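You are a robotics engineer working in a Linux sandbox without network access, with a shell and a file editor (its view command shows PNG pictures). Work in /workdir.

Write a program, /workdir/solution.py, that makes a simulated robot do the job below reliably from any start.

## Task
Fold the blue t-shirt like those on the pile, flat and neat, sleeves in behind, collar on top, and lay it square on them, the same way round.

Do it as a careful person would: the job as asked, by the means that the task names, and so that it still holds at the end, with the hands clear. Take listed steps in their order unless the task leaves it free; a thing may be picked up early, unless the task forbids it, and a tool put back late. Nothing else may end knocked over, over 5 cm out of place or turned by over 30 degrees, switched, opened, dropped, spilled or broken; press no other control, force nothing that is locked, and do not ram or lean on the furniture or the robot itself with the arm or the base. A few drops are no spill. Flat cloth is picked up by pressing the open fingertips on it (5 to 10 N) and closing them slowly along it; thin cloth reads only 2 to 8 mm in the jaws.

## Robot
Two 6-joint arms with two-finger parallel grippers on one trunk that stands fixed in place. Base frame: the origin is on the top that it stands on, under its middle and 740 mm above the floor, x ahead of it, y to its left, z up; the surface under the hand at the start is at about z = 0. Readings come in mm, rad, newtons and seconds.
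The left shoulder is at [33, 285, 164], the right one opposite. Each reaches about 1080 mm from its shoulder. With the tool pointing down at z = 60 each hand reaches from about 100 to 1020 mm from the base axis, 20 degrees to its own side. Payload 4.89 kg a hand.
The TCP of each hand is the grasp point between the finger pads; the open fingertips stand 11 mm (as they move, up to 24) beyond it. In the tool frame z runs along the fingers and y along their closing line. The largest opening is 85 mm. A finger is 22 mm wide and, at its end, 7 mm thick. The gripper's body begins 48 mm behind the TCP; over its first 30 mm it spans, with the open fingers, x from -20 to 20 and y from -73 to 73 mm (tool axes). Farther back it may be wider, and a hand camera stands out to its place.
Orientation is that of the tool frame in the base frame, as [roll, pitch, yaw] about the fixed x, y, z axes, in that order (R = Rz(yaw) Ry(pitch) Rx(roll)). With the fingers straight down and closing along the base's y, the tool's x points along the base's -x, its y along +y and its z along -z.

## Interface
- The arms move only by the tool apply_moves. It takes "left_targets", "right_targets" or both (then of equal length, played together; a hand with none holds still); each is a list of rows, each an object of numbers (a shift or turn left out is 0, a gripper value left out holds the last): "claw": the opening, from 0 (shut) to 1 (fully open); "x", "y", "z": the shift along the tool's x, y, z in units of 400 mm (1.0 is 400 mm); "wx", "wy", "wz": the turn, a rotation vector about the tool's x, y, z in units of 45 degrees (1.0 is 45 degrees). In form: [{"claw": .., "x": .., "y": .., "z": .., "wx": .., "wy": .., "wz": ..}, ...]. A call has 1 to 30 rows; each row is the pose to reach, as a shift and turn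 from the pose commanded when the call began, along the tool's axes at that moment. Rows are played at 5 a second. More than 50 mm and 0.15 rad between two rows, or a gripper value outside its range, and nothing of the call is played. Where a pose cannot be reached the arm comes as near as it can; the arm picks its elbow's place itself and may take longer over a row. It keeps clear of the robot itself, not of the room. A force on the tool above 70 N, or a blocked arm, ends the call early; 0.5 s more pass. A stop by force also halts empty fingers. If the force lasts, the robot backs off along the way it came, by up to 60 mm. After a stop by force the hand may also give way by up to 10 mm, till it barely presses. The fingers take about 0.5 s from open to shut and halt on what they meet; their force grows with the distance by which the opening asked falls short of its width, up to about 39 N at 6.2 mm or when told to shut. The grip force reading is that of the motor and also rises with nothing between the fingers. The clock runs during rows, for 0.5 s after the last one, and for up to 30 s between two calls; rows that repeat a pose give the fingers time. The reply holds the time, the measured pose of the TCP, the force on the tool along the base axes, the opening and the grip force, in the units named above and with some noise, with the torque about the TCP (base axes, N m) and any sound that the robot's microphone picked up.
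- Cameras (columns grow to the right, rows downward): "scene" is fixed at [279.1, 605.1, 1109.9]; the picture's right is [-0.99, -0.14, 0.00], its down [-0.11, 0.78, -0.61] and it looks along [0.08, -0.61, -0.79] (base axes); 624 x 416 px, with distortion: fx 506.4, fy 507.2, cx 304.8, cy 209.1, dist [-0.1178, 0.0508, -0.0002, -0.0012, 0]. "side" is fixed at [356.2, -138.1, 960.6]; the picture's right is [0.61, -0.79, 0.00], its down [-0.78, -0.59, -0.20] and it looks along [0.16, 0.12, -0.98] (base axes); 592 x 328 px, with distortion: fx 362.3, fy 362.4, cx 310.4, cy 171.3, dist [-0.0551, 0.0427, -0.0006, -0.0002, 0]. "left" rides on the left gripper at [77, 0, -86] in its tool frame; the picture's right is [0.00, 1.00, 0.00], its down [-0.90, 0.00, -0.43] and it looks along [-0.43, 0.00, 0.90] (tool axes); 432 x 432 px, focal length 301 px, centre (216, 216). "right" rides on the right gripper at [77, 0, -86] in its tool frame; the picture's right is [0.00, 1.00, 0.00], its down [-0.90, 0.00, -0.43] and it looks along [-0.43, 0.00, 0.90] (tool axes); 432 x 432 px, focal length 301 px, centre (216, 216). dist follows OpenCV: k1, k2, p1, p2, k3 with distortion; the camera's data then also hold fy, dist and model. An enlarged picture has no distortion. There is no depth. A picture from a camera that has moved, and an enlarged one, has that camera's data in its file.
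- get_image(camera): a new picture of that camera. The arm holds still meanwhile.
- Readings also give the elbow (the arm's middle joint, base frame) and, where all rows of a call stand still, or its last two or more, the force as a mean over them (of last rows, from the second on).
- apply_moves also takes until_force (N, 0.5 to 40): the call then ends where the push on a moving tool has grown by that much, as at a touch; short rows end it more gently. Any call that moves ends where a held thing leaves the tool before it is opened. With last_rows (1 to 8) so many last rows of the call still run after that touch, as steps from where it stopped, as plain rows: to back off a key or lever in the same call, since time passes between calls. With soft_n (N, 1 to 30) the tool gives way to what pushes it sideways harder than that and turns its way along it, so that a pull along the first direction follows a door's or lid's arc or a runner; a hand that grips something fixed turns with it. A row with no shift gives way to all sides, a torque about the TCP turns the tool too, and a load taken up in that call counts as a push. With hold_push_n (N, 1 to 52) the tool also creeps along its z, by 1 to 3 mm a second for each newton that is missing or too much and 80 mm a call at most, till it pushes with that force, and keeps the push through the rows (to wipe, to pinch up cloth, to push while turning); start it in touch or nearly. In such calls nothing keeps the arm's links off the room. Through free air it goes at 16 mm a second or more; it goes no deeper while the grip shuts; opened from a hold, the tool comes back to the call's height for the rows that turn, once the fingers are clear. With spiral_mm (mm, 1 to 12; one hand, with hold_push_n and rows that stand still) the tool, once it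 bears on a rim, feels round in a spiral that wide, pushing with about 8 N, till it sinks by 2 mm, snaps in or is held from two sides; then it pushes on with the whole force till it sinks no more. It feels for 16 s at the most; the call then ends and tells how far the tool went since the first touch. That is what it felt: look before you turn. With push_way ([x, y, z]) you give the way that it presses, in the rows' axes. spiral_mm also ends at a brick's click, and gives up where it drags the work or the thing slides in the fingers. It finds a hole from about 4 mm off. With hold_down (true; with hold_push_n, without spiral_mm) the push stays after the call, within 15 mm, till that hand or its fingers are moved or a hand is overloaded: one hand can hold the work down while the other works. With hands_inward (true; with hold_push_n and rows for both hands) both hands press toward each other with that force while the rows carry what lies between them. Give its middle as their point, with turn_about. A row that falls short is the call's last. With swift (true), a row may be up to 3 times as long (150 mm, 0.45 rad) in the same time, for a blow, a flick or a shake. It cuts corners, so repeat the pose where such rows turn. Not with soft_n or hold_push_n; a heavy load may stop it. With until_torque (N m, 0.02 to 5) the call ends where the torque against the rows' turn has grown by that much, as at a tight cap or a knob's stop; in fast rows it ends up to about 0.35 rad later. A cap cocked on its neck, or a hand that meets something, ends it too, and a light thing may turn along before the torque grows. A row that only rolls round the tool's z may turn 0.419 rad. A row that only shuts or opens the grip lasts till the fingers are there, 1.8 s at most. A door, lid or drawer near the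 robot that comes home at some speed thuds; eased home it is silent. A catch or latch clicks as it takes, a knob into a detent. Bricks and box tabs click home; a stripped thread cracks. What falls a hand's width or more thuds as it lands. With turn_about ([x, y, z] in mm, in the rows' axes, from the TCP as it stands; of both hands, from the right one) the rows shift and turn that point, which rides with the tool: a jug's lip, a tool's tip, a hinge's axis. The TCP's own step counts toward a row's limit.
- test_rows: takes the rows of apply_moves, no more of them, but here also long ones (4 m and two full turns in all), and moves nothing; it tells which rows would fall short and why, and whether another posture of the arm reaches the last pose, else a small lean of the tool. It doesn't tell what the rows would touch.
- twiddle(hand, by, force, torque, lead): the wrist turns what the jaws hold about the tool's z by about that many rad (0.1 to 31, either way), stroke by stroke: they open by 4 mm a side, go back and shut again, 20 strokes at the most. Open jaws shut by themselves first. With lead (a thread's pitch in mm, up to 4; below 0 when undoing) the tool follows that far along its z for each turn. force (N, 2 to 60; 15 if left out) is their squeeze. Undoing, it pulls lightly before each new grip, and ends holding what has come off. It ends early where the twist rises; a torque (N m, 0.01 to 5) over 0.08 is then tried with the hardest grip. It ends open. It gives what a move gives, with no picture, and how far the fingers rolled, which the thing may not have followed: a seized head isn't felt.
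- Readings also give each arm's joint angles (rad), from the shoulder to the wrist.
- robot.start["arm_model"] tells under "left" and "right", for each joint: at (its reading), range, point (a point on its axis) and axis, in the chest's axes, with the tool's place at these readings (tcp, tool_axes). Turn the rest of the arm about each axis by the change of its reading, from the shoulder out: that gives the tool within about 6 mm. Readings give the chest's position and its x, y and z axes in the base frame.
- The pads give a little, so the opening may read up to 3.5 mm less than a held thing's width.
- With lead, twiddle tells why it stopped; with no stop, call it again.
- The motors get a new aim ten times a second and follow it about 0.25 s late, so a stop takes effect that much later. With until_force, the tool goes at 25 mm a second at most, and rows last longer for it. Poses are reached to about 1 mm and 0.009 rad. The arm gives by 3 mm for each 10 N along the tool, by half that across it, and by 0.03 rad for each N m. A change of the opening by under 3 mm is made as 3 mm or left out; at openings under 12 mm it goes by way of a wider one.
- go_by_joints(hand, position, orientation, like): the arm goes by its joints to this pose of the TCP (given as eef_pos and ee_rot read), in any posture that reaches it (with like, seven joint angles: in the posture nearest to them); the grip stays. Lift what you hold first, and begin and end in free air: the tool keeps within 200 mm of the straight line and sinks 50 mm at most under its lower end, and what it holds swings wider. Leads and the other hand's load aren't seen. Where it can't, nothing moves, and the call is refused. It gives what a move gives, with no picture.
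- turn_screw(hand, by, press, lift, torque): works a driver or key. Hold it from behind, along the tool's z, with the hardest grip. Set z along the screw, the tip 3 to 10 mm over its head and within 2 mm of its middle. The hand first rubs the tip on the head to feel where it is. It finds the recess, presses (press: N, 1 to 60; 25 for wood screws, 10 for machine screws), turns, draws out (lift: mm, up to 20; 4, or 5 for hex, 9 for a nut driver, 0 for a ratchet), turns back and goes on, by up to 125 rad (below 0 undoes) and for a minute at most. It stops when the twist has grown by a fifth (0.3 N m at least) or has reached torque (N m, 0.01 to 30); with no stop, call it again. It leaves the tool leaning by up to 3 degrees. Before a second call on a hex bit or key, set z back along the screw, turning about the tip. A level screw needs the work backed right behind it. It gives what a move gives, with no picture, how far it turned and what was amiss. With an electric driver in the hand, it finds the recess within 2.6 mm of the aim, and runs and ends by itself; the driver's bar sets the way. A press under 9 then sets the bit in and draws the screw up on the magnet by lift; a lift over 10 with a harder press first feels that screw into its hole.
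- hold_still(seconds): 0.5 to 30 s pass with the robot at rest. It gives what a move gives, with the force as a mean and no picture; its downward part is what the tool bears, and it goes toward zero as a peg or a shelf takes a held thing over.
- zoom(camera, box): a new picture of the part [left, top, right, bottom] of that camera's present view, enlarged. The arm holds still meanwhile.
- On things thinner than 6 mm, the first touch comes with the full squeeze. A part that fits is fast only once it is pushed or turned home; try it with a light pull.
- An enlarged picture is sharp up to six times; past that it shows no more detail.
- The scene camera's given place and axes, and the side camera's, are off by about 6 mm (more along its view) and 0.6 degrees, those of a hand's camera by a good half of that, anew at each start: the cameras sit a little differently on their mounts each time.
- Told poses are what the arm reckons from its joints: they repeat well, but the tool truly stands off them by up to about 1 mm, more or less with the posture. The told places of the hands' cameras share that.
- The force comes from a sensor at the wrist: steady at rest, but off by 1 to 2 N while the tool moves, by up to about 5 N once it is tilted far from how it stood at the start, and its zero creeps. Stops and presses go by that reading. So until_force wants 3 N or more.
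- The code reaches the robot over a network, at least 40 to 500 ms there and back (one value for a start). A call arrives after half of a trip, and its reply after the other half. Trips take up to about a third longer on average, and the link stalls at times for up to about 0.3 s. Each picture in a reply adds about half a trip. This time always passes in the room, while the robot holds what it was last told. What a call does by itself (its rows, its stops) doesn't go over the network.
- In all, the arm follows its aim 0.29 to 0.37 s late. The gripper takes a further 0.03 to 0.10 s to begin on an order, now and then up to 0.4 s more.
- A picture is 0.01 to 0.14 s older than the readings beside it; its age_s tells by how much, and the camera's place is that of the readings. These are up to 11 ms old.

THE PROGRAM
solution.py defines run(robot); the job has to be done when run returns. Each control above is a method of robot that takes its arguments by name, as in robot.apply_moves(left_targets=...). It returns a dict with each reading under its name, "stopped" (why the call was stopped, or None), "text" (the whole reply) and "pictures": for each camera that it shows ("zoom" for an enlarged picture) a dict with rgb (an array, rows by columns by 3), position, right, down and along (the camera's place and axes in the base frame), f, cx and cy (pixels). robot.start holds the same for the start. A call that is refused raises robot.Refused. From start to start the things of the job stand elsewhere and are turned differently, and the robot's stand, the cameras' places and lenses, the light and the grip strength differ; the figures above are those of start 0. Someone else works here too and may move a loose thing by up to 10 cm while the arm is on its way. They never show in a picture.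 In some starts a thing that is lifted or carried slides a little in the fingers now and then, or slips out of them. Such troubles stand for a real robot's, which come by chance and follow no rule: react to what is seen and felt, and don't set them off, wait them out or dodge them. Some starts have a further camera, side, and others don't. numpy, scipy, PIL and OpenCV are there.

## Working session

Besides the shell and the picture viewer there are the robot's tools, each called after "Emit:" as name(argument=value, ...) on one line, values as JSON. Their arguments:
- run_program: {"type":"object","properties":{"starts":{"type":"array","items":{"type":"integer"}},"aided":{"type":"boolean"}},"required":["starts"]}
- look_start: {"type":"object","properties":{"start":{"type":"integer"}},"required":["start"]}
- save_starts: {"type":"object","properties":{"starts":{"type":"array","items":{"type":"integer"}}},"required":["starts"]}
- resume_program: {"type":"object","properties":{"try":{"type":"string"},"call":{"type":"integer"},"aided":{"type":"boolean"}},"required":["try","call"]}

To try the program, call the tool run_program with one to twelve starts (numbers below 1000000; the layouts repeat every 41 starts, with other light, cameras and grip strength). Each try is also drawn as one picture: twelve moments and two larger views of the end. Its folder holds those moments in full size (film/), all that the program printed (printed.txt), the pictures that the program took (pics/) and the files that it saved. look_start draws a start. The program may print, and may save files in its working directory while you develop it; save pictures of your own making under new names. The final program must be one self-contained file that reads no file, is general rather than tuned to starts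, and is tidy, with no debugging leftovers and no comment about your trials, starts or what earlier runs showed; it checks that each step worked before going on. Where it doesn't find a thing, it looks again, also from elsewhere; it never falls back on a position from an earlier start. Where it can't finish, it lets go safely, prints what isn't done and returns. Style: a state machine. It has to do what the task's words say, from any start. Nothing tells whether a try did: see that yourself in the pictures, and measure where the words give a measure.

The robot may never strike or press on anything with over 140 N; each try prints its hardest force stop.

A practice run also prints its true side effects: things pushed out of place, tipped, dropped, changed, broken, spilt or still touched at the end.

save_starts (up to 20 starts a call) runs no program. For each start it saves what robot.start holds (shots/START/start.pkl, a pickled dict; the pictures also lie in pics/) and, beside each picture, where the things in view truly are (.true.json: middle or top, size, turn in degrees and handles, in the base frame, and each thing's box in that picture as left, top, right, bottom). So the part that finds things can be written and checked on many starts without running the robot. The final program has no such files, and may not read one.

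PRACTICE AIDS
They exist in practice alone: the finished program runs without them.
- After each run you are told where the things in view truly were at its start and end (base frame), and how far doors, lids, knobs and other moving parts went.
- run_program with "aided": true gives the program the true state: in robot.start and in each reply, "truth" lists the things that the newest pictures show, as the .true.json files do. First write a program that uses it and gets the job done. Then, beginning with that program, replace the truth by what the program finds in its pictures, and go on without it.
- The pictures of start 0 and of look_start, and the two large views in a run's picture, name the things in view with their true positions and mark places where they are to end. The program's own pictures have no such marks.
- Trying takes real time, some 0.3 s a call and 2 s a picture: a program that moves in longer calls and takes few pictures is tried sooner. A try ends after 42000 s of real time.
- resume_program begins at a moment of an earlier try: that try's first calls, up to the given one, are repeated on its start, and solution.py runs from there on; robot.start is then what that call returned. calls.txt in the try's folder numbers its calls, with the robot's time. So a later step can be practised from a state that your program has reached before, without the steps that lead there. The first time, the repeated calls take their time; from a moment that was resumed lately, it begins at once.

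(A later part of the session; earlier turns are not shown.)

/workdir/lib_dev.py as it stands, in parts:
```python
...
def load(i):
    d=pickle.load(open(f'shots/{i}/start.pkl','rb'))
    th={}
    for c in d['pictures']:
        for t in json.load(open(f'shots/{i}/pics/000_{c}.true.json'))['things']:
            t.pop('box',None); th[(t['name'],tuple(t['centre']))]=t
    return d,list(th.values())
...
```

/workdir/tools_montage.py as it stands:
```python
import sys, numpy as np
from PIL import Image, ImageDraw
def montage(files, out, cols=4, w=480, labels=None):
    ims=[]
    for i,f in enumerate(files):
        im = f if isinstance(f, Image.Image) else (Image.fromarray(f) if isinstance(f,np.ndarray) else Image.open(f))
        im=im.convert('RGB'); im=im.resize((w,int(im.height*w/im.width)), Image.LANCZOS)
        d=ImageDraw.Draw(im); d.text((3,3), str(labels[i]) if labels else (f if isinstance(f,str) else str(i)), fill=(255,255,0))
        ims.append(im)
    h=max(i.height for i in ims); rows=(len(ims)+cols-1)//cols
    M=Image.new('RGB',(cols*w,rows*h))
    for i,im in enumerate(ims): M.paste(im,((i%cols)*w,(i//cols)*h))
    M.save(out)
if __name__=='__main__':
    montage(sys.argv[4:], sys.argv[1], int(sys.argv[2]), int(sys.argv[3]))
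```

View /workdir/tmp/m2.png

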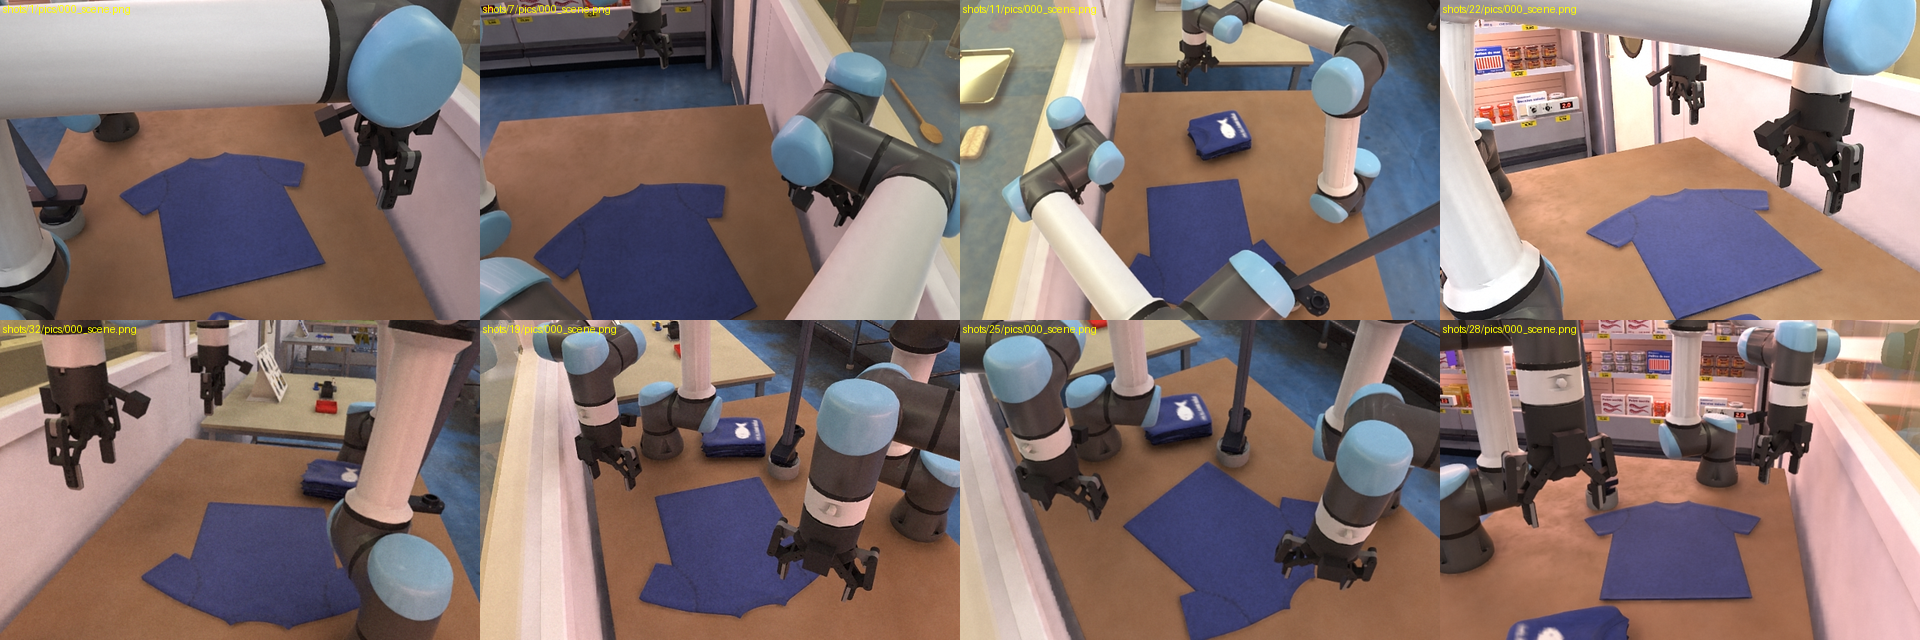

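```bash
cd /workdir && python3 - <<'EOF'
from lib_dev import *
d,th=load(0)
print({k:v for k,v in d['arm_model']['right'].items()})
print([k for k in d.keys()]); print({k:v for k,v in d['pictures']['left'].items() if k!='rgb'})
for i in list(range(41)):
    d,th=load(i)
    print(i,[int(x) for x in d['left_eef_pos']],[round(x,2) for x in d['left_ee_rot']],[int(x) for x in d['right_eef_pos']],[round(x,2) for x in d['right_ee_rot']],list(d['pictures']), d['chest position']) if i%4==3 or i in(22,32,25,28) else None
EOF
python3 tools_montage.py tmp/m2.png 8 240 shots/{1,7,11,22,32,19,25,28}/pics/000_left.png shots/{1,7,11,22,32,19,25,28}/pics/000_right.png
```

```text
{'at': [0.05079, 0.28449, 0.0, 1.43309, 1.7181, 1.57062, 0.05131], 'range': [[-2.96706, 2.96706], [-1.65806, 1.95477], [0.0, 0.0], [0.03491, 2.86234], [-1.15192, 4.76475], [-2.96706, 2.96706], [-3.05433, 3.05433]], 'point': [[60.0, -420.0, 0.0], [53.0, -282.2, 0.0], [53.0, -282.2, 0.0], [178.8, -407.0, 407.9], [566.1, -387.3, 350.6], [559.6, -260.4, 350.6], [659.6, -255.3, 250.6]], 'axis': [[0.0, 0.0, 1.0], [-0.0507, 0.9987, 0.0], [0.0, 0.0, 0.0], [-0.0507, 0.9987, 0.0], [0.0507, -0.9987, 0.0], [-0.9987, -0.0507, -0.0005], [0.0005, 0.0001, -1.0]], 'slides': [False, False, False, False, False, False, False], 'tcp': [659.6, -255.3, 108.6], 'tool_axes': [[-1.0, 0.0006, -0.0005], [0.0006, 1.0, 0.0001], [0.0005, 0.0001, -1.0]]}
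['stopped', 'text', 't', 'left_eef_pos', 'left_ee_rot', 'left_ft_force', 'left_ft_torque', 'left_opening', 'left_grip_force', 'left_joint angles', 'left_elbow', 'right_eef_pos', 'right_ee_rot', 'right_ft_force', 'right_ft_torque', 'right_opening', 'right_grip_force', 'right_joint angles', 'right_elbow', 'chest position', 'chest axes', 'pictures', 'arm_model']
{'position': array([517.2, 176.3, 340.8]), 'right': array([4.0e-04, 1.0e+00, 2.6e-03]), 'down': array([ 0.9021, -0.0015,  0.4315]), 'along': array([ 0.4315,  0.0022, -0.9021]), 'f': 301.0, 'cx': 216.0, 'cy': 216.0, 'age_s': 0.119}
3 [526, 192, 267] [3.14, 0.0, 3.14] [498, -256, 339] [3.14, 0.0, -3.14] ['scene', 'right', 'left', 'side'] [0.1, -0.1, 163.9]
7 [671, 335, 248] [-3.14, 0.0, -3.14] [489, -274, 262] [3.14, 0.0, 3.14] ['scene', 'right', 'left', 'side'] [-0.2, 0.0, 164.0]
11 [502, 250, 335] [-3.14, 0.0, -3.14] [654, -277, 294] [-3.14, 0.0, -3.14] ['scene', 'right', 'left', 'side'] [0.0, 0.1, 164.1]
15 [531, 180, 325] [-3.14, 0.0, 3.14] [625, -330, 250] [-3.14, 0.0, -3.14] ['scene', 'right', 'left', 'side'] [-0.2, -0.0, 163.8]
19 [612, 226, 300] [-3.14, -0.0, 3.14] [512, -226, 258] [3.14, 0.0, 3.14] ['scene', 'right', 'left', 'side'] [-0.3, 0.1, 163.9]
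22 [549, 115, 248] [-3.14, 0.0, 3.14] [484, -356, 271] [3.14, -0.0, 3.14] ['scene', 'right', 'left', 'side'] [-0.1, 0.0, 164.1]
23 [531, 180, 291] [-3.14, 0.0, 3.14] [537, -260, 329] [3.14, 0.0, 3.14] ['scene', 'right', 'left', 'side'] [-0.1, 0.0, 164.0]
25 [516, 218, 269] [-3.14, 0.0, 3.14] [522, -205, 316] [3.14, 0.0, -3.14] ['scene', 'right', 'left', 'side'] [-0.1, -0.0, 164.0]
27 [535, 170, 336] [-3.14, 0.0, -3.14] [569, -259, 339] [-3.14, 0.0, 3.14] ['scene', 'right', 'left', 'side'] [-0.1, 0.0, 164.0]
28 [534, 172, 260] [3.14, 0.0, -3.14] [556, -288, 331] [3.14, 0.0, -3.14] ['scene', 'right', 'left', 'side'] [-0.0, 0.0, 163.9]
31 [520, 207, 305] [-3.14, 0.0, 3.14] [515, -223, 294] [-3.14, 0.0, 3.14] ['scene', 'right', 'left', 'side'] [0.0, 0.2, 164.2]
32 [525, 437, 326] [3.14, 0.0, 3.14] [473, -35, 293] [-3.14, 0.0, -3.14] ['scene', 'right', 'left', 'side'] [0.1, -0.1, 164.0]
35 [536, 165, 269] [-3.14, 0.0, -3.14] [651, -333, 292] [-3.14, 0.0, 3.14] ['scene', 'right', 'left', 'side'] [0.1, 0.0, 163.9]
39 [647, 313, 318] [-3.14, 0.0, -3.14] [537, -162, 285] [-3.14, 0.0, 3.14] ['scene', 'right', 'left', 'side'] [0.0, 0.0, 164.0]
```

View /workdir/tmp/m2.png

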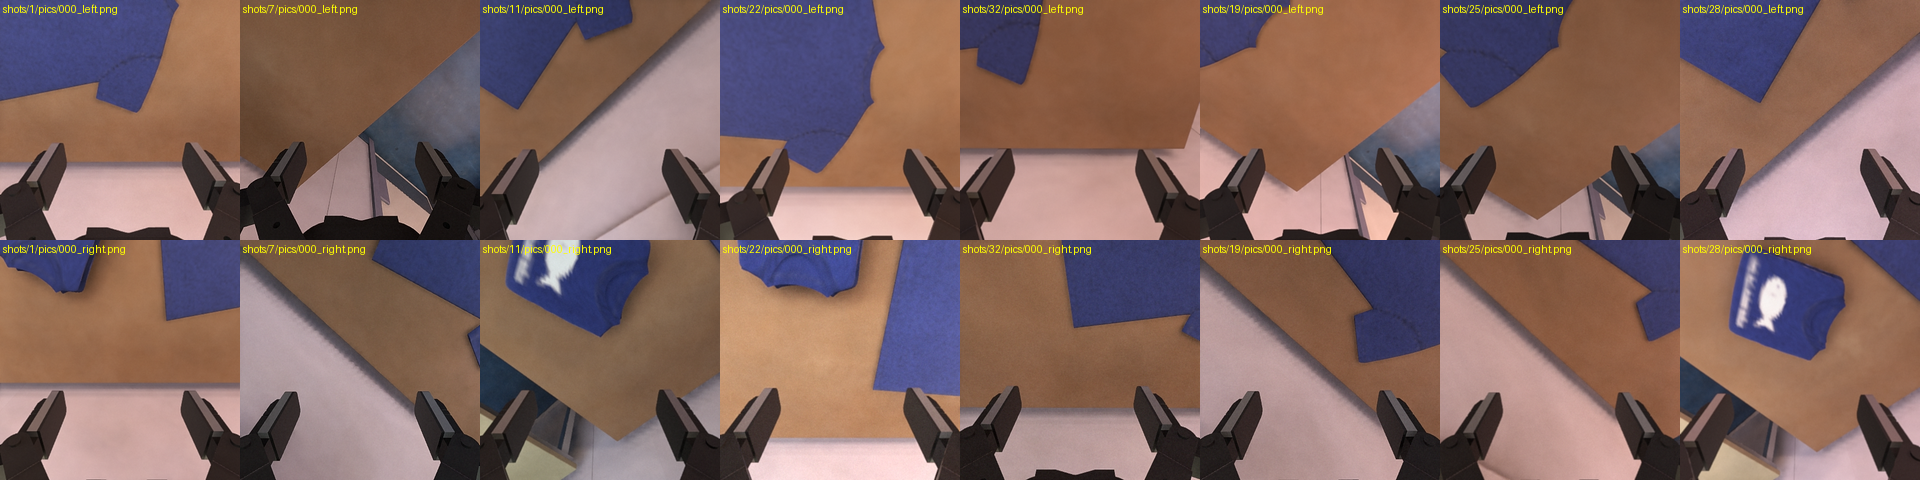

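```bash
cd /workdir && ls && ls exp tmp runs && cat exp/base.py && cat exp/cloth.py
```

```text
exp
lib_dev.py
pics
runs
shots
show.sh
solution.py
start0
tmp
tools_montage.py
exp:
base.py
cloth.py
e1.py
e10.py
e11.py
e2.py
e3.py
e4.py
e5.py
e6.py
e7.py
e8.py
e9.py
kin.py
kin2.py

runs:
004_start19
005_start0
006_start0
007_start0
008_start0
009_start0
010_start0
011_start0
012_start0
013_start0
014_start0
015_start0
016_start0
017_start0

tmp:
a.png
an.py
b.png
c.png
col.py
m1.png
m2.png
mock.py
pl.py
pl2.py
import math, time
import numpy as np
import cv2
from scipy.spatial.transform import Rotation as Rot, Slerp

HANDS = ("left", "right")
UP = np.array([0., 0., 1.])

def unit(v):
    v = np.asarray(v, float); return v / np.linalg.norm(v)
def dirn(deg):
    return np.array([math.cos(math.radians(deg)), math.sin(math.radians(deg)), 0.])
def down(yaw=0., lean=None, by=0.):
    """Tool pointing down, turned by yaw (deg); its body leaning toward `lean` by `by` deg."""
    R = Rot.from_euler("z", yaw, degrees=True) * Rot.from_matrix(np.diag([-1., 1., -1.]))
    if lean is not None and by:
        R = Rot.from_rotvec(unit(np.cross(UP, lean)) * math.radians(by)) * R
    return R

class Bot:
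    def __init__(s, robot):
        s.r = robot; s.last = robot.start; s.n = 0
        s.claw = {h: None for h in HANDS}
    def pos(s, h): return np.array(s.last[h + "_eef_pos"], float)
    def rot(s, h): return Rot.from_euler("xyz", s.last[h + "_ee_rot"])
    def took(s, rep, tag=""):
        s.last = rep; s.n += 1
        print(f"[{s.n}] {tag} t={rep['t']} wall={time.time()-T0:.0f} stop={rep['stopped']} pics={list(rep.get('pictures',{}))}")
        for h in HANDS:
            print("    ", h, rep[h+"_eef_pos"], "F", rep[h+"_ft_force"], "open", rep[h+"_opening"], rep[h+"_grip_force"], "q", rep[h+"_joint angles"])
        if rep.get("truth"):
            tr = rep["truth"]; tr = tr["things"] if isinstance(tr, dict) and "things" in tr else tr
            for t in tr:
                if isinstance(t, dict) and t.get("name") == "blue t-shirt": print("     truth", t)
        return rep
    def rows(s, h, poses):
        p0, R0 = s.pos(h), s.rot(h); out = []
        for p, R, c in poses:
            d = R0.inv().apply(p - p0) / 400; w = (R0.inv() * R).as_rotvec() / (math.pi / 4)
            row = dict(x=d[0], y=d[1], z=d[2], wx=w[0], wy=w[1], wz=w[2])
            if c is not None: row["claw"] = min(1., max(0., c / 85.))
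            out.append({k: float(v) for k, v in row.items()})
        return out
    def play(s, plan, tag="", **kw):
        n = len(next(iter(plan.values())))
        k = math.ceil(n / 30); size = math.ceil(n / k)
        for i in range(0, n, size):
            rep = s.took(s.r.apply_moves(**{h + "_targets": s.rows(h, p[i:i + size]) for h, p in plan.items()}, **kw), tag)
            if rep["stopped"]: break
        return rep
    def path(s, ways, step=40., turn=0.13, hold=0):
        """ways: {hand: [(p, R, claw), ...]} of equal length -> dense rows"""
        plan = {h: [] for h in ways}; cur = {h: (s.pos(h), s.rot(h)) for h in ways}
        for i in range(len(next(iter(ways.values())))):
            n = 1
            tgt = {}
            for h in ways:
                p, R, c = ways[h][i]
                p = cur[h][0] if p is None else np.array(p, float); R = cur[h][1] if R is None else R
                tgt[h] = (p, R, c)
                n = max(n, math.ceil(np.linalg.norm(p - cur[h][0]) / step), math.ceil((cur[h][1].inv() * R).magnitude() / turn))
            for h in ways:
                p, R, c = tgt[h]; w = (cur[h][1].inv() * R).as_rotvec()
                for k in range(1, n + 1):
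                    plan[h].append((cur[h][0] + (p - cur[h][0]) * k / n, cur[h][1] * Rot.from_rotvec(w * k / n), c))
                cur[h] = (p, R)
        for h in ways: plan[h] += [plan[h][-1]] * hold
        return plan
    def go(s, ways, tag="", step=40., hold=0, **kw):
        ways = {h: (w if isinstance(w, list) else [w]) for h, w in ways.items()}
        return s.play(s.path(ways, step, hold=hold), tag, **kw)
    def look(s, cam):
        rep = s.r.get_image(camera=cam); s.n += 1
        print(f"[{s.n}] image {cam} wall={time.time()-T0:.0f}")
        return rep["pictures"][cam]
T0 = time.time()
TIP = 24.
def tip_len(w):
    return float(np.interp(w, [0, 20, 40, 60, 85], [24, 23.7, 22, 18.5, 11]))
def closing(out, cam):
    """Tool down, closing along `out`, camera on the side of `cam`."""
    x = np.cross(UP, out); x = unit(x if x @ cam > 0 else -x); z = -UP
    return Rot.from_matrix(np.column_stack([x, np.cross(z, x), z]))
def leaned(R, toward, deg):
    return Rot.from_rotvec(unit(np.cross(UP, toward)) * math.radians(deg)) * R
def tcp(tip, R, w=0):
    return np.asarray(tip, float) - R.apply([0, 0, tip_len(w)])

def pinch(b, spots, w=34., z=4., push=7., high=70., dw=4.):
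    """spots: hand -> (inner point, out dir, R)"""
    b.go({h: (p + o * w / 2 + UP * (high + tip_len(w)), R, w) for h, (p, o, R) in spots.items()}, "over")
    b.go({h: (p + o * w / 2 + UP * (z + 3 + tip_len(w)), R, w) for h, (p, o, R) in spots.items()}, "down", step=20)
    plan = {}
    ws = [w] * 5 + list(np.arange(w - dw, 3, -dw)) + [0, 0, 0]
    for h, (p, o, R) in spots.items():
        z0 = b.pos(h)[2]
        plan[h] = [(p * [1, 1, 0] + o * max(c, 3) / 2 + UP * z0, R, c) for c in ws]
    return b.play(plan, "pinch", hold_push_n=push)

def fold(b, spots, ends, lean=40., k=0.75, h_end=10., n=14):
    plan = {}
    for h, (p, o, R) in spots.items():
        e = ends[h]; r = np.linalg.norm(e - p) / 2; rows = []
        for i in range(1, n + 1):
            th = math.pi * i / n; s = (1 - math.cos(th)) / 2
            Ri = leaned(R, -o, lean * i / n)
            tip = p + (e - p) * s + UP * (k * r * math.sin(th) + 3 + (h_end - 3) * s)
            rows.append((tcp(tip, Ri), Ri, 0))
        plan[h] = rows
    return b.play(plan, "fold")

def release(b, spots, w=24., back=45.):
    plan = {}
    for h, (p, o, R0) in spots.items():
        P, R = b.pos(h), b.rot(h); y = R.apply([0, 1, 0]); y = y if y[2] > 0 else -y; z = R.apply([0, 0, 1])
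        rows = [(P + y * (c - 3) / 2, R, c) for c in (w / 2, w, w, w)]
        Q = rows[-1][0]
        rows += [(Q - o * back * 0.8 * f + UP * back * 0.5 * f, R, w) for f in (.2, .4, .6, .8, 1)]
        Q = rows[-1][0]
        rows += [(Q + UP * 30 * f, R, w) for f in (1, 2)]
        plan[h] = rows
    return b.play(plan, "release")

X = np.array([1., 0, 0]); Y = np.array([0, 1., 0])
def top_view(b, at, z=380):
    b.go({"left": (np.array([at[0] + 10, at[1], z]), down(0, X, 25), 85), "right": ([420, -330, 250], down(0), 85)}, "view", step=48)
    return b.look("left")
def pinch2(b, spots, w=34., z=4., push=7., high=70., dw=4.):
    """spots: hand -> (inner point, out dir, R); R may lean about the closing line"""
    b.go({h: (tcp(p + o * w / 2 + UP * high, R, w), R, w) for h, (p, o, R) in spots.items()}, "over", step=48)
    b.go({h: (tcp(p + o * w / 2 + UP * (z + 3), R, w), R, w) for h, (p, o, R) in spots.items()}, "down", step=20)
    plan = {}
    ws = [w] * 6 + list(np.arange(w - dw, 3, -dw)) + [0, 0, 0]
    for h, (p, o, R) in spots.items():
        P = tcp(p + o * w / 2 + UP * (z + 3), R, w); P[2] = b.pos(h)[2]
        plan[h] = [(P + o * (max(c, 5) - w) / 2, R, c) for c in ws]
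    return b.play(plan, "pinch", hold_push_n=push)

def release2(b, spots, w=14., back=45., rise=0.):
    plan = {}
    for h, (p, o, R0) in spots.items():
        P, R = b.pos(h), b.rot(h); y = R.apply([0, 1, 0]); y = y if y[2] > 0 else -y
        w0 = b.last[h + "_opening"]
        rows = [(P + y * (w - w0) / 2, R, w)] * 3
        Q = rows[-1][0]
        rows += [(Q - o * back * f + UP * rise * f, R, w) for f in (.2, .4, .6, .8, 1)]
        Q = rows[-1][0]
        rows += [(Q + UP * 30 * f, R, w) for f in (1, 2)]
        plan[h] = rows
    return b.play(plan, "release")
def pinch3(b, spots, w=34., z=4., push=7., high=70., dw=4., lag=1.3, thick=4.):
    b.go({h: (tcp(p + o * w / 2 + UP * high, R, w), R, w) for h, (p, o, R) in spots.items()}, "over", step=48)
    b.go({h: (tcp(p + o * w / 2 + UP * z, R, w), R, w) for h, (p, o, R) in spots.items()}, "down", step=20)
    b.play({h: [(b.pos(h), b.rot(h), w)] * 2 for h in spots}, "press", hold_push_n=push)
    plan = {}
    n = math.ceil(w / dw + lag)
    for h, (p, o, R) in spots.items():
        P = b.pos(h)
        plan[h] = [(P - o * min(dw * i, w - thick) / 2, R, float(np.clip(w - dw * (i - lag), 0, w))) for i in range(1, n + 3)]
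    return b.play(plan, "pinch", hold_push_n=push)

def held_path(spots, keys):
    """keys: (centre of the tips, turn about z in deg, pitch toward `out` in deg)"""
    c0 = np.mean([p for p, o, R in spots.values()], 0); ways = {}
    for h, (p, o, R) in spots.items():
        ways[h] = []
        for c, a, pitch in keys:
            Z = Rot.from_euler("z", a, degrees=True); Ri = Z * leaned(R, o, pitch)
            ways[h].append((tcp(c + Z.apply(p - c0), Ri), Ri, 0))
    return ways
def carry_keys(c, U, P, D, L=175., pitch=45., ahead=15., grip=48., h_end=18.):
    """c: middle of the two grips; cloth runs from it along -U. P, D: pile top middle and collar direction."""
    rot = (math.degrees(math.atan2(D[1], D[0]) - math.atan2(-U[1], -U[0])) + 180) % 360 - 180
    lift = [(c - U * L * (1 - math.cos(t)) + UP * (5 + L * .95 * math.sin(t)), 0, -pitch * .5 * t / (math.pi / 2)) for t in np.linspace(.15, math.pi / 2, 10)]
    top = c - U * L + UP * (P[2] + L + 40)
    lift += [(top, 0, -pitch * .5)]
    foot = P - D * (118 - ahead); over = foot + UP * (L + 35)
    mid = P + D * 40 + UP * (L + 40)
    carry = [(top + (mid - top) * f, rot * f, -pitch * (.5 + .5 * f)) for f in np.linspace(.1, 1, 10)]
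    carry += [(mid + (over - mid) * f, rot, -pitch) for f in (.33, .66, 1)]
    end = P + D * (112 - grip) + UP * h_end
    lay = [(foot + (end - foot) * (.5 * (1 - math.cos(t)) + .5 * math.sin(t)) + UP * (L + 5) * (.5 * math.cos(t) + .5 * (1 - math.sin(t))), rot, -pitch) for t in np.linspace(0, math.pi / 2, 14)]
    return lift, carry, lay
def release3(b, out, w=70., back=55., rise=0., hands=HANDS, wait=2):
    plan = {}
    for h in hands:
        P, R = b.pos(h), b.rot(h); y = R.apply([0, 1, 0]); y = y if y @ out < 0 else -y; z = R.apply([0, 0, 1])
        w0 = b.last[h + "_opening"]; rows = []
        n = 5
        for i in range(1, n + 2 + wait):
            c = w0 + (w - w0) * min(i / n, 1); cl = w0 + (w - w0) * np.clip((i - 1.3) / n, 0, 1)
            rows.append((P + y * (c - w0) / 2 + z * (24 - tip_len(c)), R, cl))
        Q = rows[-1][0]
        rows += [(Q + out * back * f + UP * rise * f, R, w) for f in (.2, .4, .6, .8, 1)]
        Q = rows[-1][0]
        rows += [(Q + UP * 30 * f, R, w) for f in (1, 2)]
        plan[h] = rows
    return b.play(plan, "release")

def side_views(b, robot, P, D):
    b.go({"left": (b.pos("left") + [0, 250, 60], None, 85)}, "view", step=48)
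    b.go({"left": (np.array([P[0], P[1] + 230, 75.]), down(90, Y, 62), 85), "right": (P + UP * 200 + D * 60, down(0, X, 25), 85)}, "view", step=48)
    b.look("right"); b.look("left"); robot.zoom(camera="scene", box=[280, 100, 420, 200])


def jaw_pose(inner, o, R0, w, lean):
    R = leaned(R0, o, lean); y = R.apply([0, 1, 0]); y = y if y @ o > 0 else -y
    return tcp(inner + y * w / 2, R, w), R
def pinch4(b, spots, w=46., z=12., push=7., high=70., dw=6., lag=1.3, thick=7., drop=6., most=14.):
    ang = lambda c: min(math.degrees(math.asin(min(drop / (c + 7), 1))), most)
    b.go({h: (*jaw_pose(p + UP * high, o, R, w, ang(w)), w) for h, (p, o, R) in spots.items()}, "over", step=48)
    b.go({h: (*jaw_pose(p + UP * z, o, R, w, ang(w)), w) for h, (p, o, R) in spots.items()}, "down", step=20)
    b.play({h: [(b.pos(h), b.rot(h), w)] * 3 for h in spots}, "press", hold_push_n=push)
    print("torque", [b.last[h + "_ft_torque"] for h in spots])
    plan = {}
    n = math.ceil((w - thick) / dw)
    for h, (p, o, R) in spots.items():
        d = b.pos(h) - jaw_pose(p, o, R, w, ang(w))[0]; rows = []
        for i in range(1, n + 2):
            c = max(w - dw * i, thick - (i - n)); P, Ri = jaw_pose(p + d, o, R, c, ang(c))
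            rows.append((P, Ri, float(np.clip(w - dw * (i - lag), 0, w)) if i <= n else 0.))
        plan[h] = rows
    b.play(plan, "pinch", hold_push_n=push)
    print("torque", [b.last[h + "_ft_torque"] for h in spots])
    return ang(thick)
def shirt_truth(b):
    tr = b.last["truth"]; tr = tr["things"] if isinstance(tr, dict) and "things" in tr else tr
    return [t for t in tr if t.get("name") == "blue t-shirt"][0]
```

```bash
cd /workdir && cat exp/kin2.py && cat exp/e2.py && cat exp/e9.py && cat exp/e11.py && cat lib_dev.py && cat tmp/mock.py && cat show.sh && nproc && free -g
```

```text
def norm(v):
    return v / np.linalg.norm(v, axis=-1, keepdims=True)

def dot(a, b):
    return (a * b).sum(-1)

class Arm2:
    """Closed-form model of one arm (elbow up), for many tool poses at once."""
    RADII = np.array([62, 62, 50, 55, 40, 41, 41, 42, 30, 28, 14.])
    NAMES = "base shoulder upper elbow fore w1 w2 w3 knuckle cam finger".split()

    def __init__(self, start, hand):
        m = start["arm_model"][hand]
        base, sh, _, el, w1, w2, flange = np.array(m["point"]) + start["chest position"]
        self.base = base
        self.side = -1. if hand == "left" else 1.
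        n = norm(sh - base)
        flat = lambda v: np.linalg.norm(v - n * (v @ n))
        self.out_sh, self.out_el, self.out_w = (sh - base) @ n, (el - base) @ n, (w2 - base) @ n
        self.upper, self.fore = flat(el - sh), flat(w1 - el)
        self.bend = m["range"][3][1]
        self.roll = m["range"][6][1]
        self.wrist, self.tool = 100., 242.

    def solve(self, p, M):
        x, y, z = M[:, :, 0], M[:, :, 1], M[:, :, 2]
        w3 = p - self.tool * z
        d = (w3 - self.base) * [1, 1, 0]
        rho = np.linalg.norm(d, axis=1)
        az = np.arctan2(d[:, 1], d[:, 0]) - self.side * np.arcsin(np.minimum(self.out_w / rho, 1))
        e = np.column_stack([np.cos(az), np.sin(az), 0 * az])
        n = self.side * np.cross(UP, e)
        r = norm(np.cross(z, n)) * self.side
        w2 = w3 - self.wrist * r
        span = w2 - self.base - self.out_w * n
        s = np.linalg.norm(span, axis=1)
        a = (s * s + self.upper ** 2 - self.fore ** 2) / (2 * s)
        t = span / s[:, None]
        up = np.cross(t, n) * self.side
        elbow = self.base + t * a[:, None] + up * np.sqrt(np.maximum(self.upper ** 2 - a * a, 0))[:, None]
        w1 = self.base + span + self.out_el * n
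        roll = np.arctan2(dot(np.cross(r, -x), -z), dot(r, -x))
        shortest = math.sqrt(self.upper ** 2 + self.fore ** 2 + 2 * self.upper * self.fore * math.cos(self.bend))
        room = np.column_stack([self.upper + self.fore - 8 - s, s - shortest, rho - self.out_w - 25,
                                (self.roll - np.abs(np.unwrap(roll))) * 200])
        B = np.broadcast_to(self.base, p.shape); sh = B + self.out_sh * n; el = elbow + self.out_el * n
        links = [(B - 110 * UP, B + 15 * UP), (B + 38 * n, sh + 15 * n), (sh, elbow + self.out_sh * n),
                 (el + 20 * n, el + 140 * n), (el, w1), (w1 - 20 * n, w2), (w2 - 20 * r, w3), (w3 - 20 * z, p - 100 * z),
                 (p - 72 * z - 40 * y, p - 72 * z + 40 * y), (p + 80 * x - 88 * z, p + 45 * x - 115 * z), (p - 50 * z, p + 10 * z)]
        return np.array(links).transpose(2, 0, 1, 3), room, roll, el

def link_gaps(A, ra, B, rb):
    """Gaps between two sets of capsules, (..., links, 2, 3) each."""
    a0, b0 = A[..., :, None, 0, :], B[..., None, :, 0, :]
    d1, d2, r = A[..., :, None, 1, :] - a0, B[..., None, :, 1, :] - b0, a0 - b0
    a, e, f, c, b = dot(d1, d1), dot(d2, d2), dot(d2, r), dot(d1, r), dot(d1, d2)
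    s = np.clip((b * f - c * e) / np.maximum(a * e - b * b, 1e-6), 0, 1)
    t = np.clip((b * s + f) / e, 0, 1)
    s = np.clip((b * t - c) / a, 0, 1)
    return np.linalg.norm(r + d1 * s[..., None] - d2 * t[..., None], axis=-1) - ra[:, None] - rb

def report(arms, ways):
    L = {}; out = {}; N = Arm2.NAMES; Rr = Arm2.RADII
    for h, w in ways.items():
        L[h], room, roll, _ = arms[h].solve(np.array([k[0] for k in w]), np.array([k[1].as_matrix() for k in w]))
        for j, nm in enumerate(["far", "near", "axis", "roll"]): out[h[0] + nm] = (round(room[:, j].min()), int(room[:, j].argmin()))
        G = link_gaps(L[h][:, 5:], Rr[5:], L[h][:, :3], Rr[:3]); i, a, b = np.unravel_index(G.argmin(), G.shape); out[h[0] + "self"] = (round(G.min()), int(i), N[5 + a], N[b])
        G = link_gaps(L[h][:, 2:], Rr[2:], np.array([[[0, 0, 0], [0, 0, 900.]]]), np.array([15.])); i, a, b = np.unravel_index(G.argmin(), G.shape); out[h[0] + "post"] = (round(G.min()), int(i), N[2 + a])
    if len(L) == 2:
        G = link_gaps(L["left"], Rr, L["right"], Rr); i, a, b = np.unravel_index(G.argmin(), G.shape); out["pair"] = (round(G.min()), int(i), N[a], N[b])
    return {k: v for k, v in out.items() if v[0] < 50}
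def run(robot):
    b = Bot(robot)
    O = np.array([436.5, -207, 0]); U = dirn(87.6); V = dirn(177.6)
    at = lambda u, v: O + U * u + V * v
    for sg in (-1, 1):
        o = V * sg
        spots = {"left": (at(328, sg * 219), o, closing(o, U)), "right": (at(22, sg * 135), o, closing(o, -U))}
        pinch(b, spots)
        b.look("left"); b.look("right")
        ends = {"left": at(328, sg * (191 - 219)), "right": at(22, sg * (191 - 135))}
        fold(b, spots, ends)
        b.look("left"); b.look("right")
        release(b, spots)
        b.look("left"); b.look("right")
        top_view(b, at(230, 0))
def run(robot):
    b = Bot(robot)
    O = np.array([436.5, -207, 0]); U = dirn(87.6); V = dirn(177.6)
    at = lambda u, v: O + U * u + V * v
    Rl = leaned(closing(U, V), -V, 16); Rr = leaned(closing(U, V), V, 5)
    b.go({"left": ([560, 230, 200], down(0), 30), "right": ([330, -50, 200], down(0), 30)}, "pre", step=48)
    spots = {"left": (at(396, -72), U, Rl), "right": (at(396, 78), U, Rr)}
    pinch3(b, spots, w=32, z=10, thick=5, dw=5)
    b.look("left"); b.look("right")
    ends = {"left": at(36, -72), "right": at(36, 78)}
    fold(b, spots, ends, lean=35, k=0.75, h_end=22, n=22)
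    b.look("left"); b.look("right")
    release3(b, -U, w=40, back=45, rise=0)
    top_view(b, at(110, 0), z=300)
    b.go({"left": (at(110, -230) + UP * 60, down(0, X, 62), 85)}, "view", step=48)
    b.look("left")
def ways_from(spots, keys):
    c0 = np.mean([p for p, o, R in spots.values()], 0); ways = {}
    for h, (p, o, R) in spots.items():
        ways[h] = []
        for c, a, pitch in keys:
            Z = Rot.from_euler("z", a, degrees=True); Ri = Z * leaned(R, o, pitch[h])
            ways[h].append((tcp(c + Z.apply(p - c0), Ri), Ri, 0))
    return ways

def run(robot):
    b = Bot(robot)
    U = dirn(-91); V = dirn(-1)
    c = np.array([439, -159, 0.])
    Rl = leaned(closing(U, -V), V, 12); Rr = leaned(closing(U, -V), -V, 10)
    b.go({"left": ([520, -140, 200], down(0), 40), "right": ([340, -200, 200], down(0), 40)}, "pre", step=48)
    spots = {"left": (np.array([519, -163, 0.]), U, Rl), "right": (np.array([359, -155, 0.]), U, Rr)}
    p0 = pinch4(b, spots)
    b.look("left"); b.look("right")
    P = np.array([326, -408, 62.]); D = dirn(-2); L = 162.
    pit = lambda f: {"left": 14 + 10 * f, "right": 14 + 24 * f}
    rot = 86
    lift = [(c - U * 60 * (1 - math.cos(t)) + UP * (5 + L * math.sin(t)), 0, pit(0)) for t in np.linspace(.15, math.pi / 2, 8)]
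    top = c - U * 60 + UP * (P[2] + L + 35)
    lift += [(top, 0, pit(0))]
    foot = P - D * 108; over = foot + UP * (L + 35)
    mid = P + D * 20 + UP * (L + 35)
    carry = [(top + (mid - top) * f, rot * f, pit(f * .6)) for f in np.linspace(.1, 1, 10)]
    carry += [(mid + (over - mid) * f, rot, pit(.6 + .4 * f)) for f in (.33, .66, 1)]
    end = P + D * 53 + UP * 9
    lay = [(foot + (end - foot) * (.25 * (1 - math.cos(t)) + .75 * math.sin(t)) + UP * (L - 5) * (.75 * math.cos(t) + .25 * (1 - math.sin(t))), rot, pit(1 - t / math.pi * 2)) for t in np.linspace(0, math.pi / 2, 16)]
    b.go(ways_from(spots, lift[:2]), "test", step=32)
    b.look("left"); b.look("right")
    b.go(ways_from(spots, lift[2:]), "lift", step=32)
    b.look("left"); b.look("right")
    if hasattr(robot, "zoom") and "truth" in b.last and min(k[2] for k in shirt_truth(b)["own_corners"][:2]) < 180: return
    b.go(ways_from(spots, carry), "carry", step=45)
    b.look("left"); b.look("right")
    b.go(ways_from(spots, lay[:9]), "lay", step=30)
    b.look("left"); b.look("right")
    b.go(ways_from(spots, lay[9:]), "lay", step=30)
    b.look("left"); b.look("right")
    plan = {}
    for h in HANDS:
        Q, R = b.pos(h), b.rot(h)
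        plan[h] = [(Q + D * (min(8 * i, 40)) / 2, R, float(4 + np.clip(8 * (i - 1.3), 0, 40))) for i in range(1, 8)]
        plan[h] += [(Q + D * 20 + UP * z, R, 44) for z in (15, 40, 80)]
    b.play(plan, "unpinch")
    b.look("left"); b.look("right")
    b.go({"left": (b.pos("left") + [0, 250, 60], None, 85)}, "view", step=48)
    b.go({"left": (np.array([P[0], P[1] + 260, 110.]), down(90, Y, 72), 85), "right": (P + UP * 200 + D * 60, down(0, X, 25), 85)}, "view", step=48)
    b.look("right"); b.look("left"); robot.zoom(camera="scene", box=[280, 100, 420, 200])
import json,pickle,numpy as np,cv2,glob
from PIL import Image
def load(i):
    d=pickle.load(open(f'shots/{i}/start.pkl','rb'))
    th={}
    for c in d['pictures']:
        for t in json.load(open(f'shots/{i}/pics/000_{c}.true.json'))['things']:
            t.pop('box',None); th[(t['name'],tuple(t['centre']))]=t
    return d,list(th.values())
def project(p,P):
    P=np.asarray(P,float); q=P-np.array(p['position'])
    z=q@np.array(p['along']); x=q@np.array(p['right'])/z; y=q@np.array(p['down'])/z
    r2=x*x+y*y
    if p.get('dist') is not None:
        k1,k2,p1,p2,k3=p['dist']; s=1+k1*r2+k2*r2**2+k3*r2**3
        x,y=x*s+2*p1*x*y+p2*(r2+2*x*x), y*s+p1*(r2+2*y*y)+2*p2*x*y
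    u=p['f']*x+p['cx']; v=p.get('fy',p['f'])*y+p['cy']
    bad=(z<=0)|(r2>2)
    return np.where(bad,-9,u),np.where(bad,-9,v)
def ortho(p,z=0,xr=(-300,1100),yr=(-900,900),res=3):
    xs=np.arange(xr[1],xr[0],-res); ys=np.arange(yr[1],yr[0],-res)
    X,Y=np.meshgrid(xs,ys,indexing='ij')
    u,v=project(p,np.stack([X,Y,np.full(X.shape,z)],-1))
    return cv2.remap(np.ascontiguousarray(p['rgb']),u.astype('f4'),v.astype('f4'),cv2.INTER_LINEAR)
def loadpic(path):
    p=json.load(open(path[:-4]+'.json')); p['rgb']=np.array(Image.open(path).convert('RGB')); return p
def ortho_frame(p,origin,ang,z,ur,vr,res=1.):
    """image with u up, v to the left"""
    a=np.radians(ang); U=np.array([np.cos(a),np.sin(a)]); V=np.array([-np.sin(a),np.cos(a)])
    us=np.arange(ur[1],ur[0],-res); vs=np.arange(vr[1],vr[0],-res)
    A,B=np.meshgrid(us,vs,indexing='ij')
    P=np.array(origin)[:2]+A[...,None]*U+B[...,None]*V
    u,v=project(p,np.concatenate([P,np.full(A.shape+(1,),z)],-1))
    return cv2.remap(np.ascontiguousarray(p['rgb']),u.astype('f4'),v.astype('f4'),cv2.INTER_CUBIC)
def grid(im,ur,vr,res,step=50,col=(255,255,0)):
    im=im.copy(); o=im.copy()
    for u in range(int(np.ceil(ur[0]/step))*step,int(ur[1]),step):
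        r=int((ur[1]-u)/res); cv2.line(o,(0,r),(im.shape[1],r),col,1); cv2.putText(im,str(u),(2,r-2),0,0.4,col,1); cv2.putText(o,str(u),(2,r-2),0,0.4,col,1)
    for v in range(int(np.ceil(vr[0]/step))*step,int(vr[1]),step):
        c=int((vr[1]-v)/res); cv2.line(o,(c,0),(c,im.shape[0]),col,1); cv2.putText(im,str(v),(c+2,12),0,0.4,col,1); cv2.putText(o,str(v),(c+2,12),0,0.4,col,1)
    return cv2.addWeighted(im,0.75,o,0.25,0)
import sys,pickle,io,contextlib
src=open('exp/base.py').read()+open('exp/cloth.py').read()+open('exp/kin2.py').read()+open(sys.argv[1]).read()
exec(src)
st=pickle.load(open('shots/0/start.pkl','rb'))
arms={h:Arm2(st,h) for h in HANDS}
class M:
    def __init__(s): s.start=dict(st); s.cur=dict(st); s.cur.pop('truth',0); s.cur['stopped']=None
    def apply_moves(s,**kw):
        ways={}; n=max(len(kw.get(h+'_targets',[])) for h in HANDS)
        for h in HANDS:
            p=np.array(s.cur[h+'_eef_pos']); R=Rot.from_euler('xyz',s.cur[h+'_ee_rot'])
            rows=kw.get(h+'_targets',[{}]*n)
            ways[h]=[(p+R.apply([r.get(k,0)*400 for k in 'xyz']),R*Rot.from_rotvec([r.get('w'+k,0)*math.pi/4 for k in 'xyz'])) for r in rows]
            s.cur[h+'_eef_pos']=list(ways[h][-1][0]); s.cur[h+'_ee_rot']=list(ways[h][-1][1].as_euler('xyz'))
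        s.rep=report(arms,ways); s.n=n
        return dict(s.cur)
    def get_image(s,camera): return {'pictures':{camera:None}}
    def zoom(s,**k): pass
def took(s,rep,tag=''):
    s.last=rep; print(tag,s.r.n,s.r.rep); return rep
Bot.took=took; Bot.look=lambda s,c:None
run(M())
#!/bin/bash
# show.sh run [cols] [w]
r=runs/$1; date
grep -v 'image' $r/printed.txt | sed -e 's/ q \[.*//' -e "s/'name': 'blue t-shirt', //" -e 's/\.0//g' -e 's/pics=\[\]//' | cut -c1-${4:-260}
python3 tools_montage.py tmp/m1.png ${2:-5} ${3:-400} $(ls $r/pics/*.png | grep -v /000_)
2
               total        used        free      shared  buff/cache   available
Mem:               3           0           3           0           0           3
Swap:              0           0           0
```

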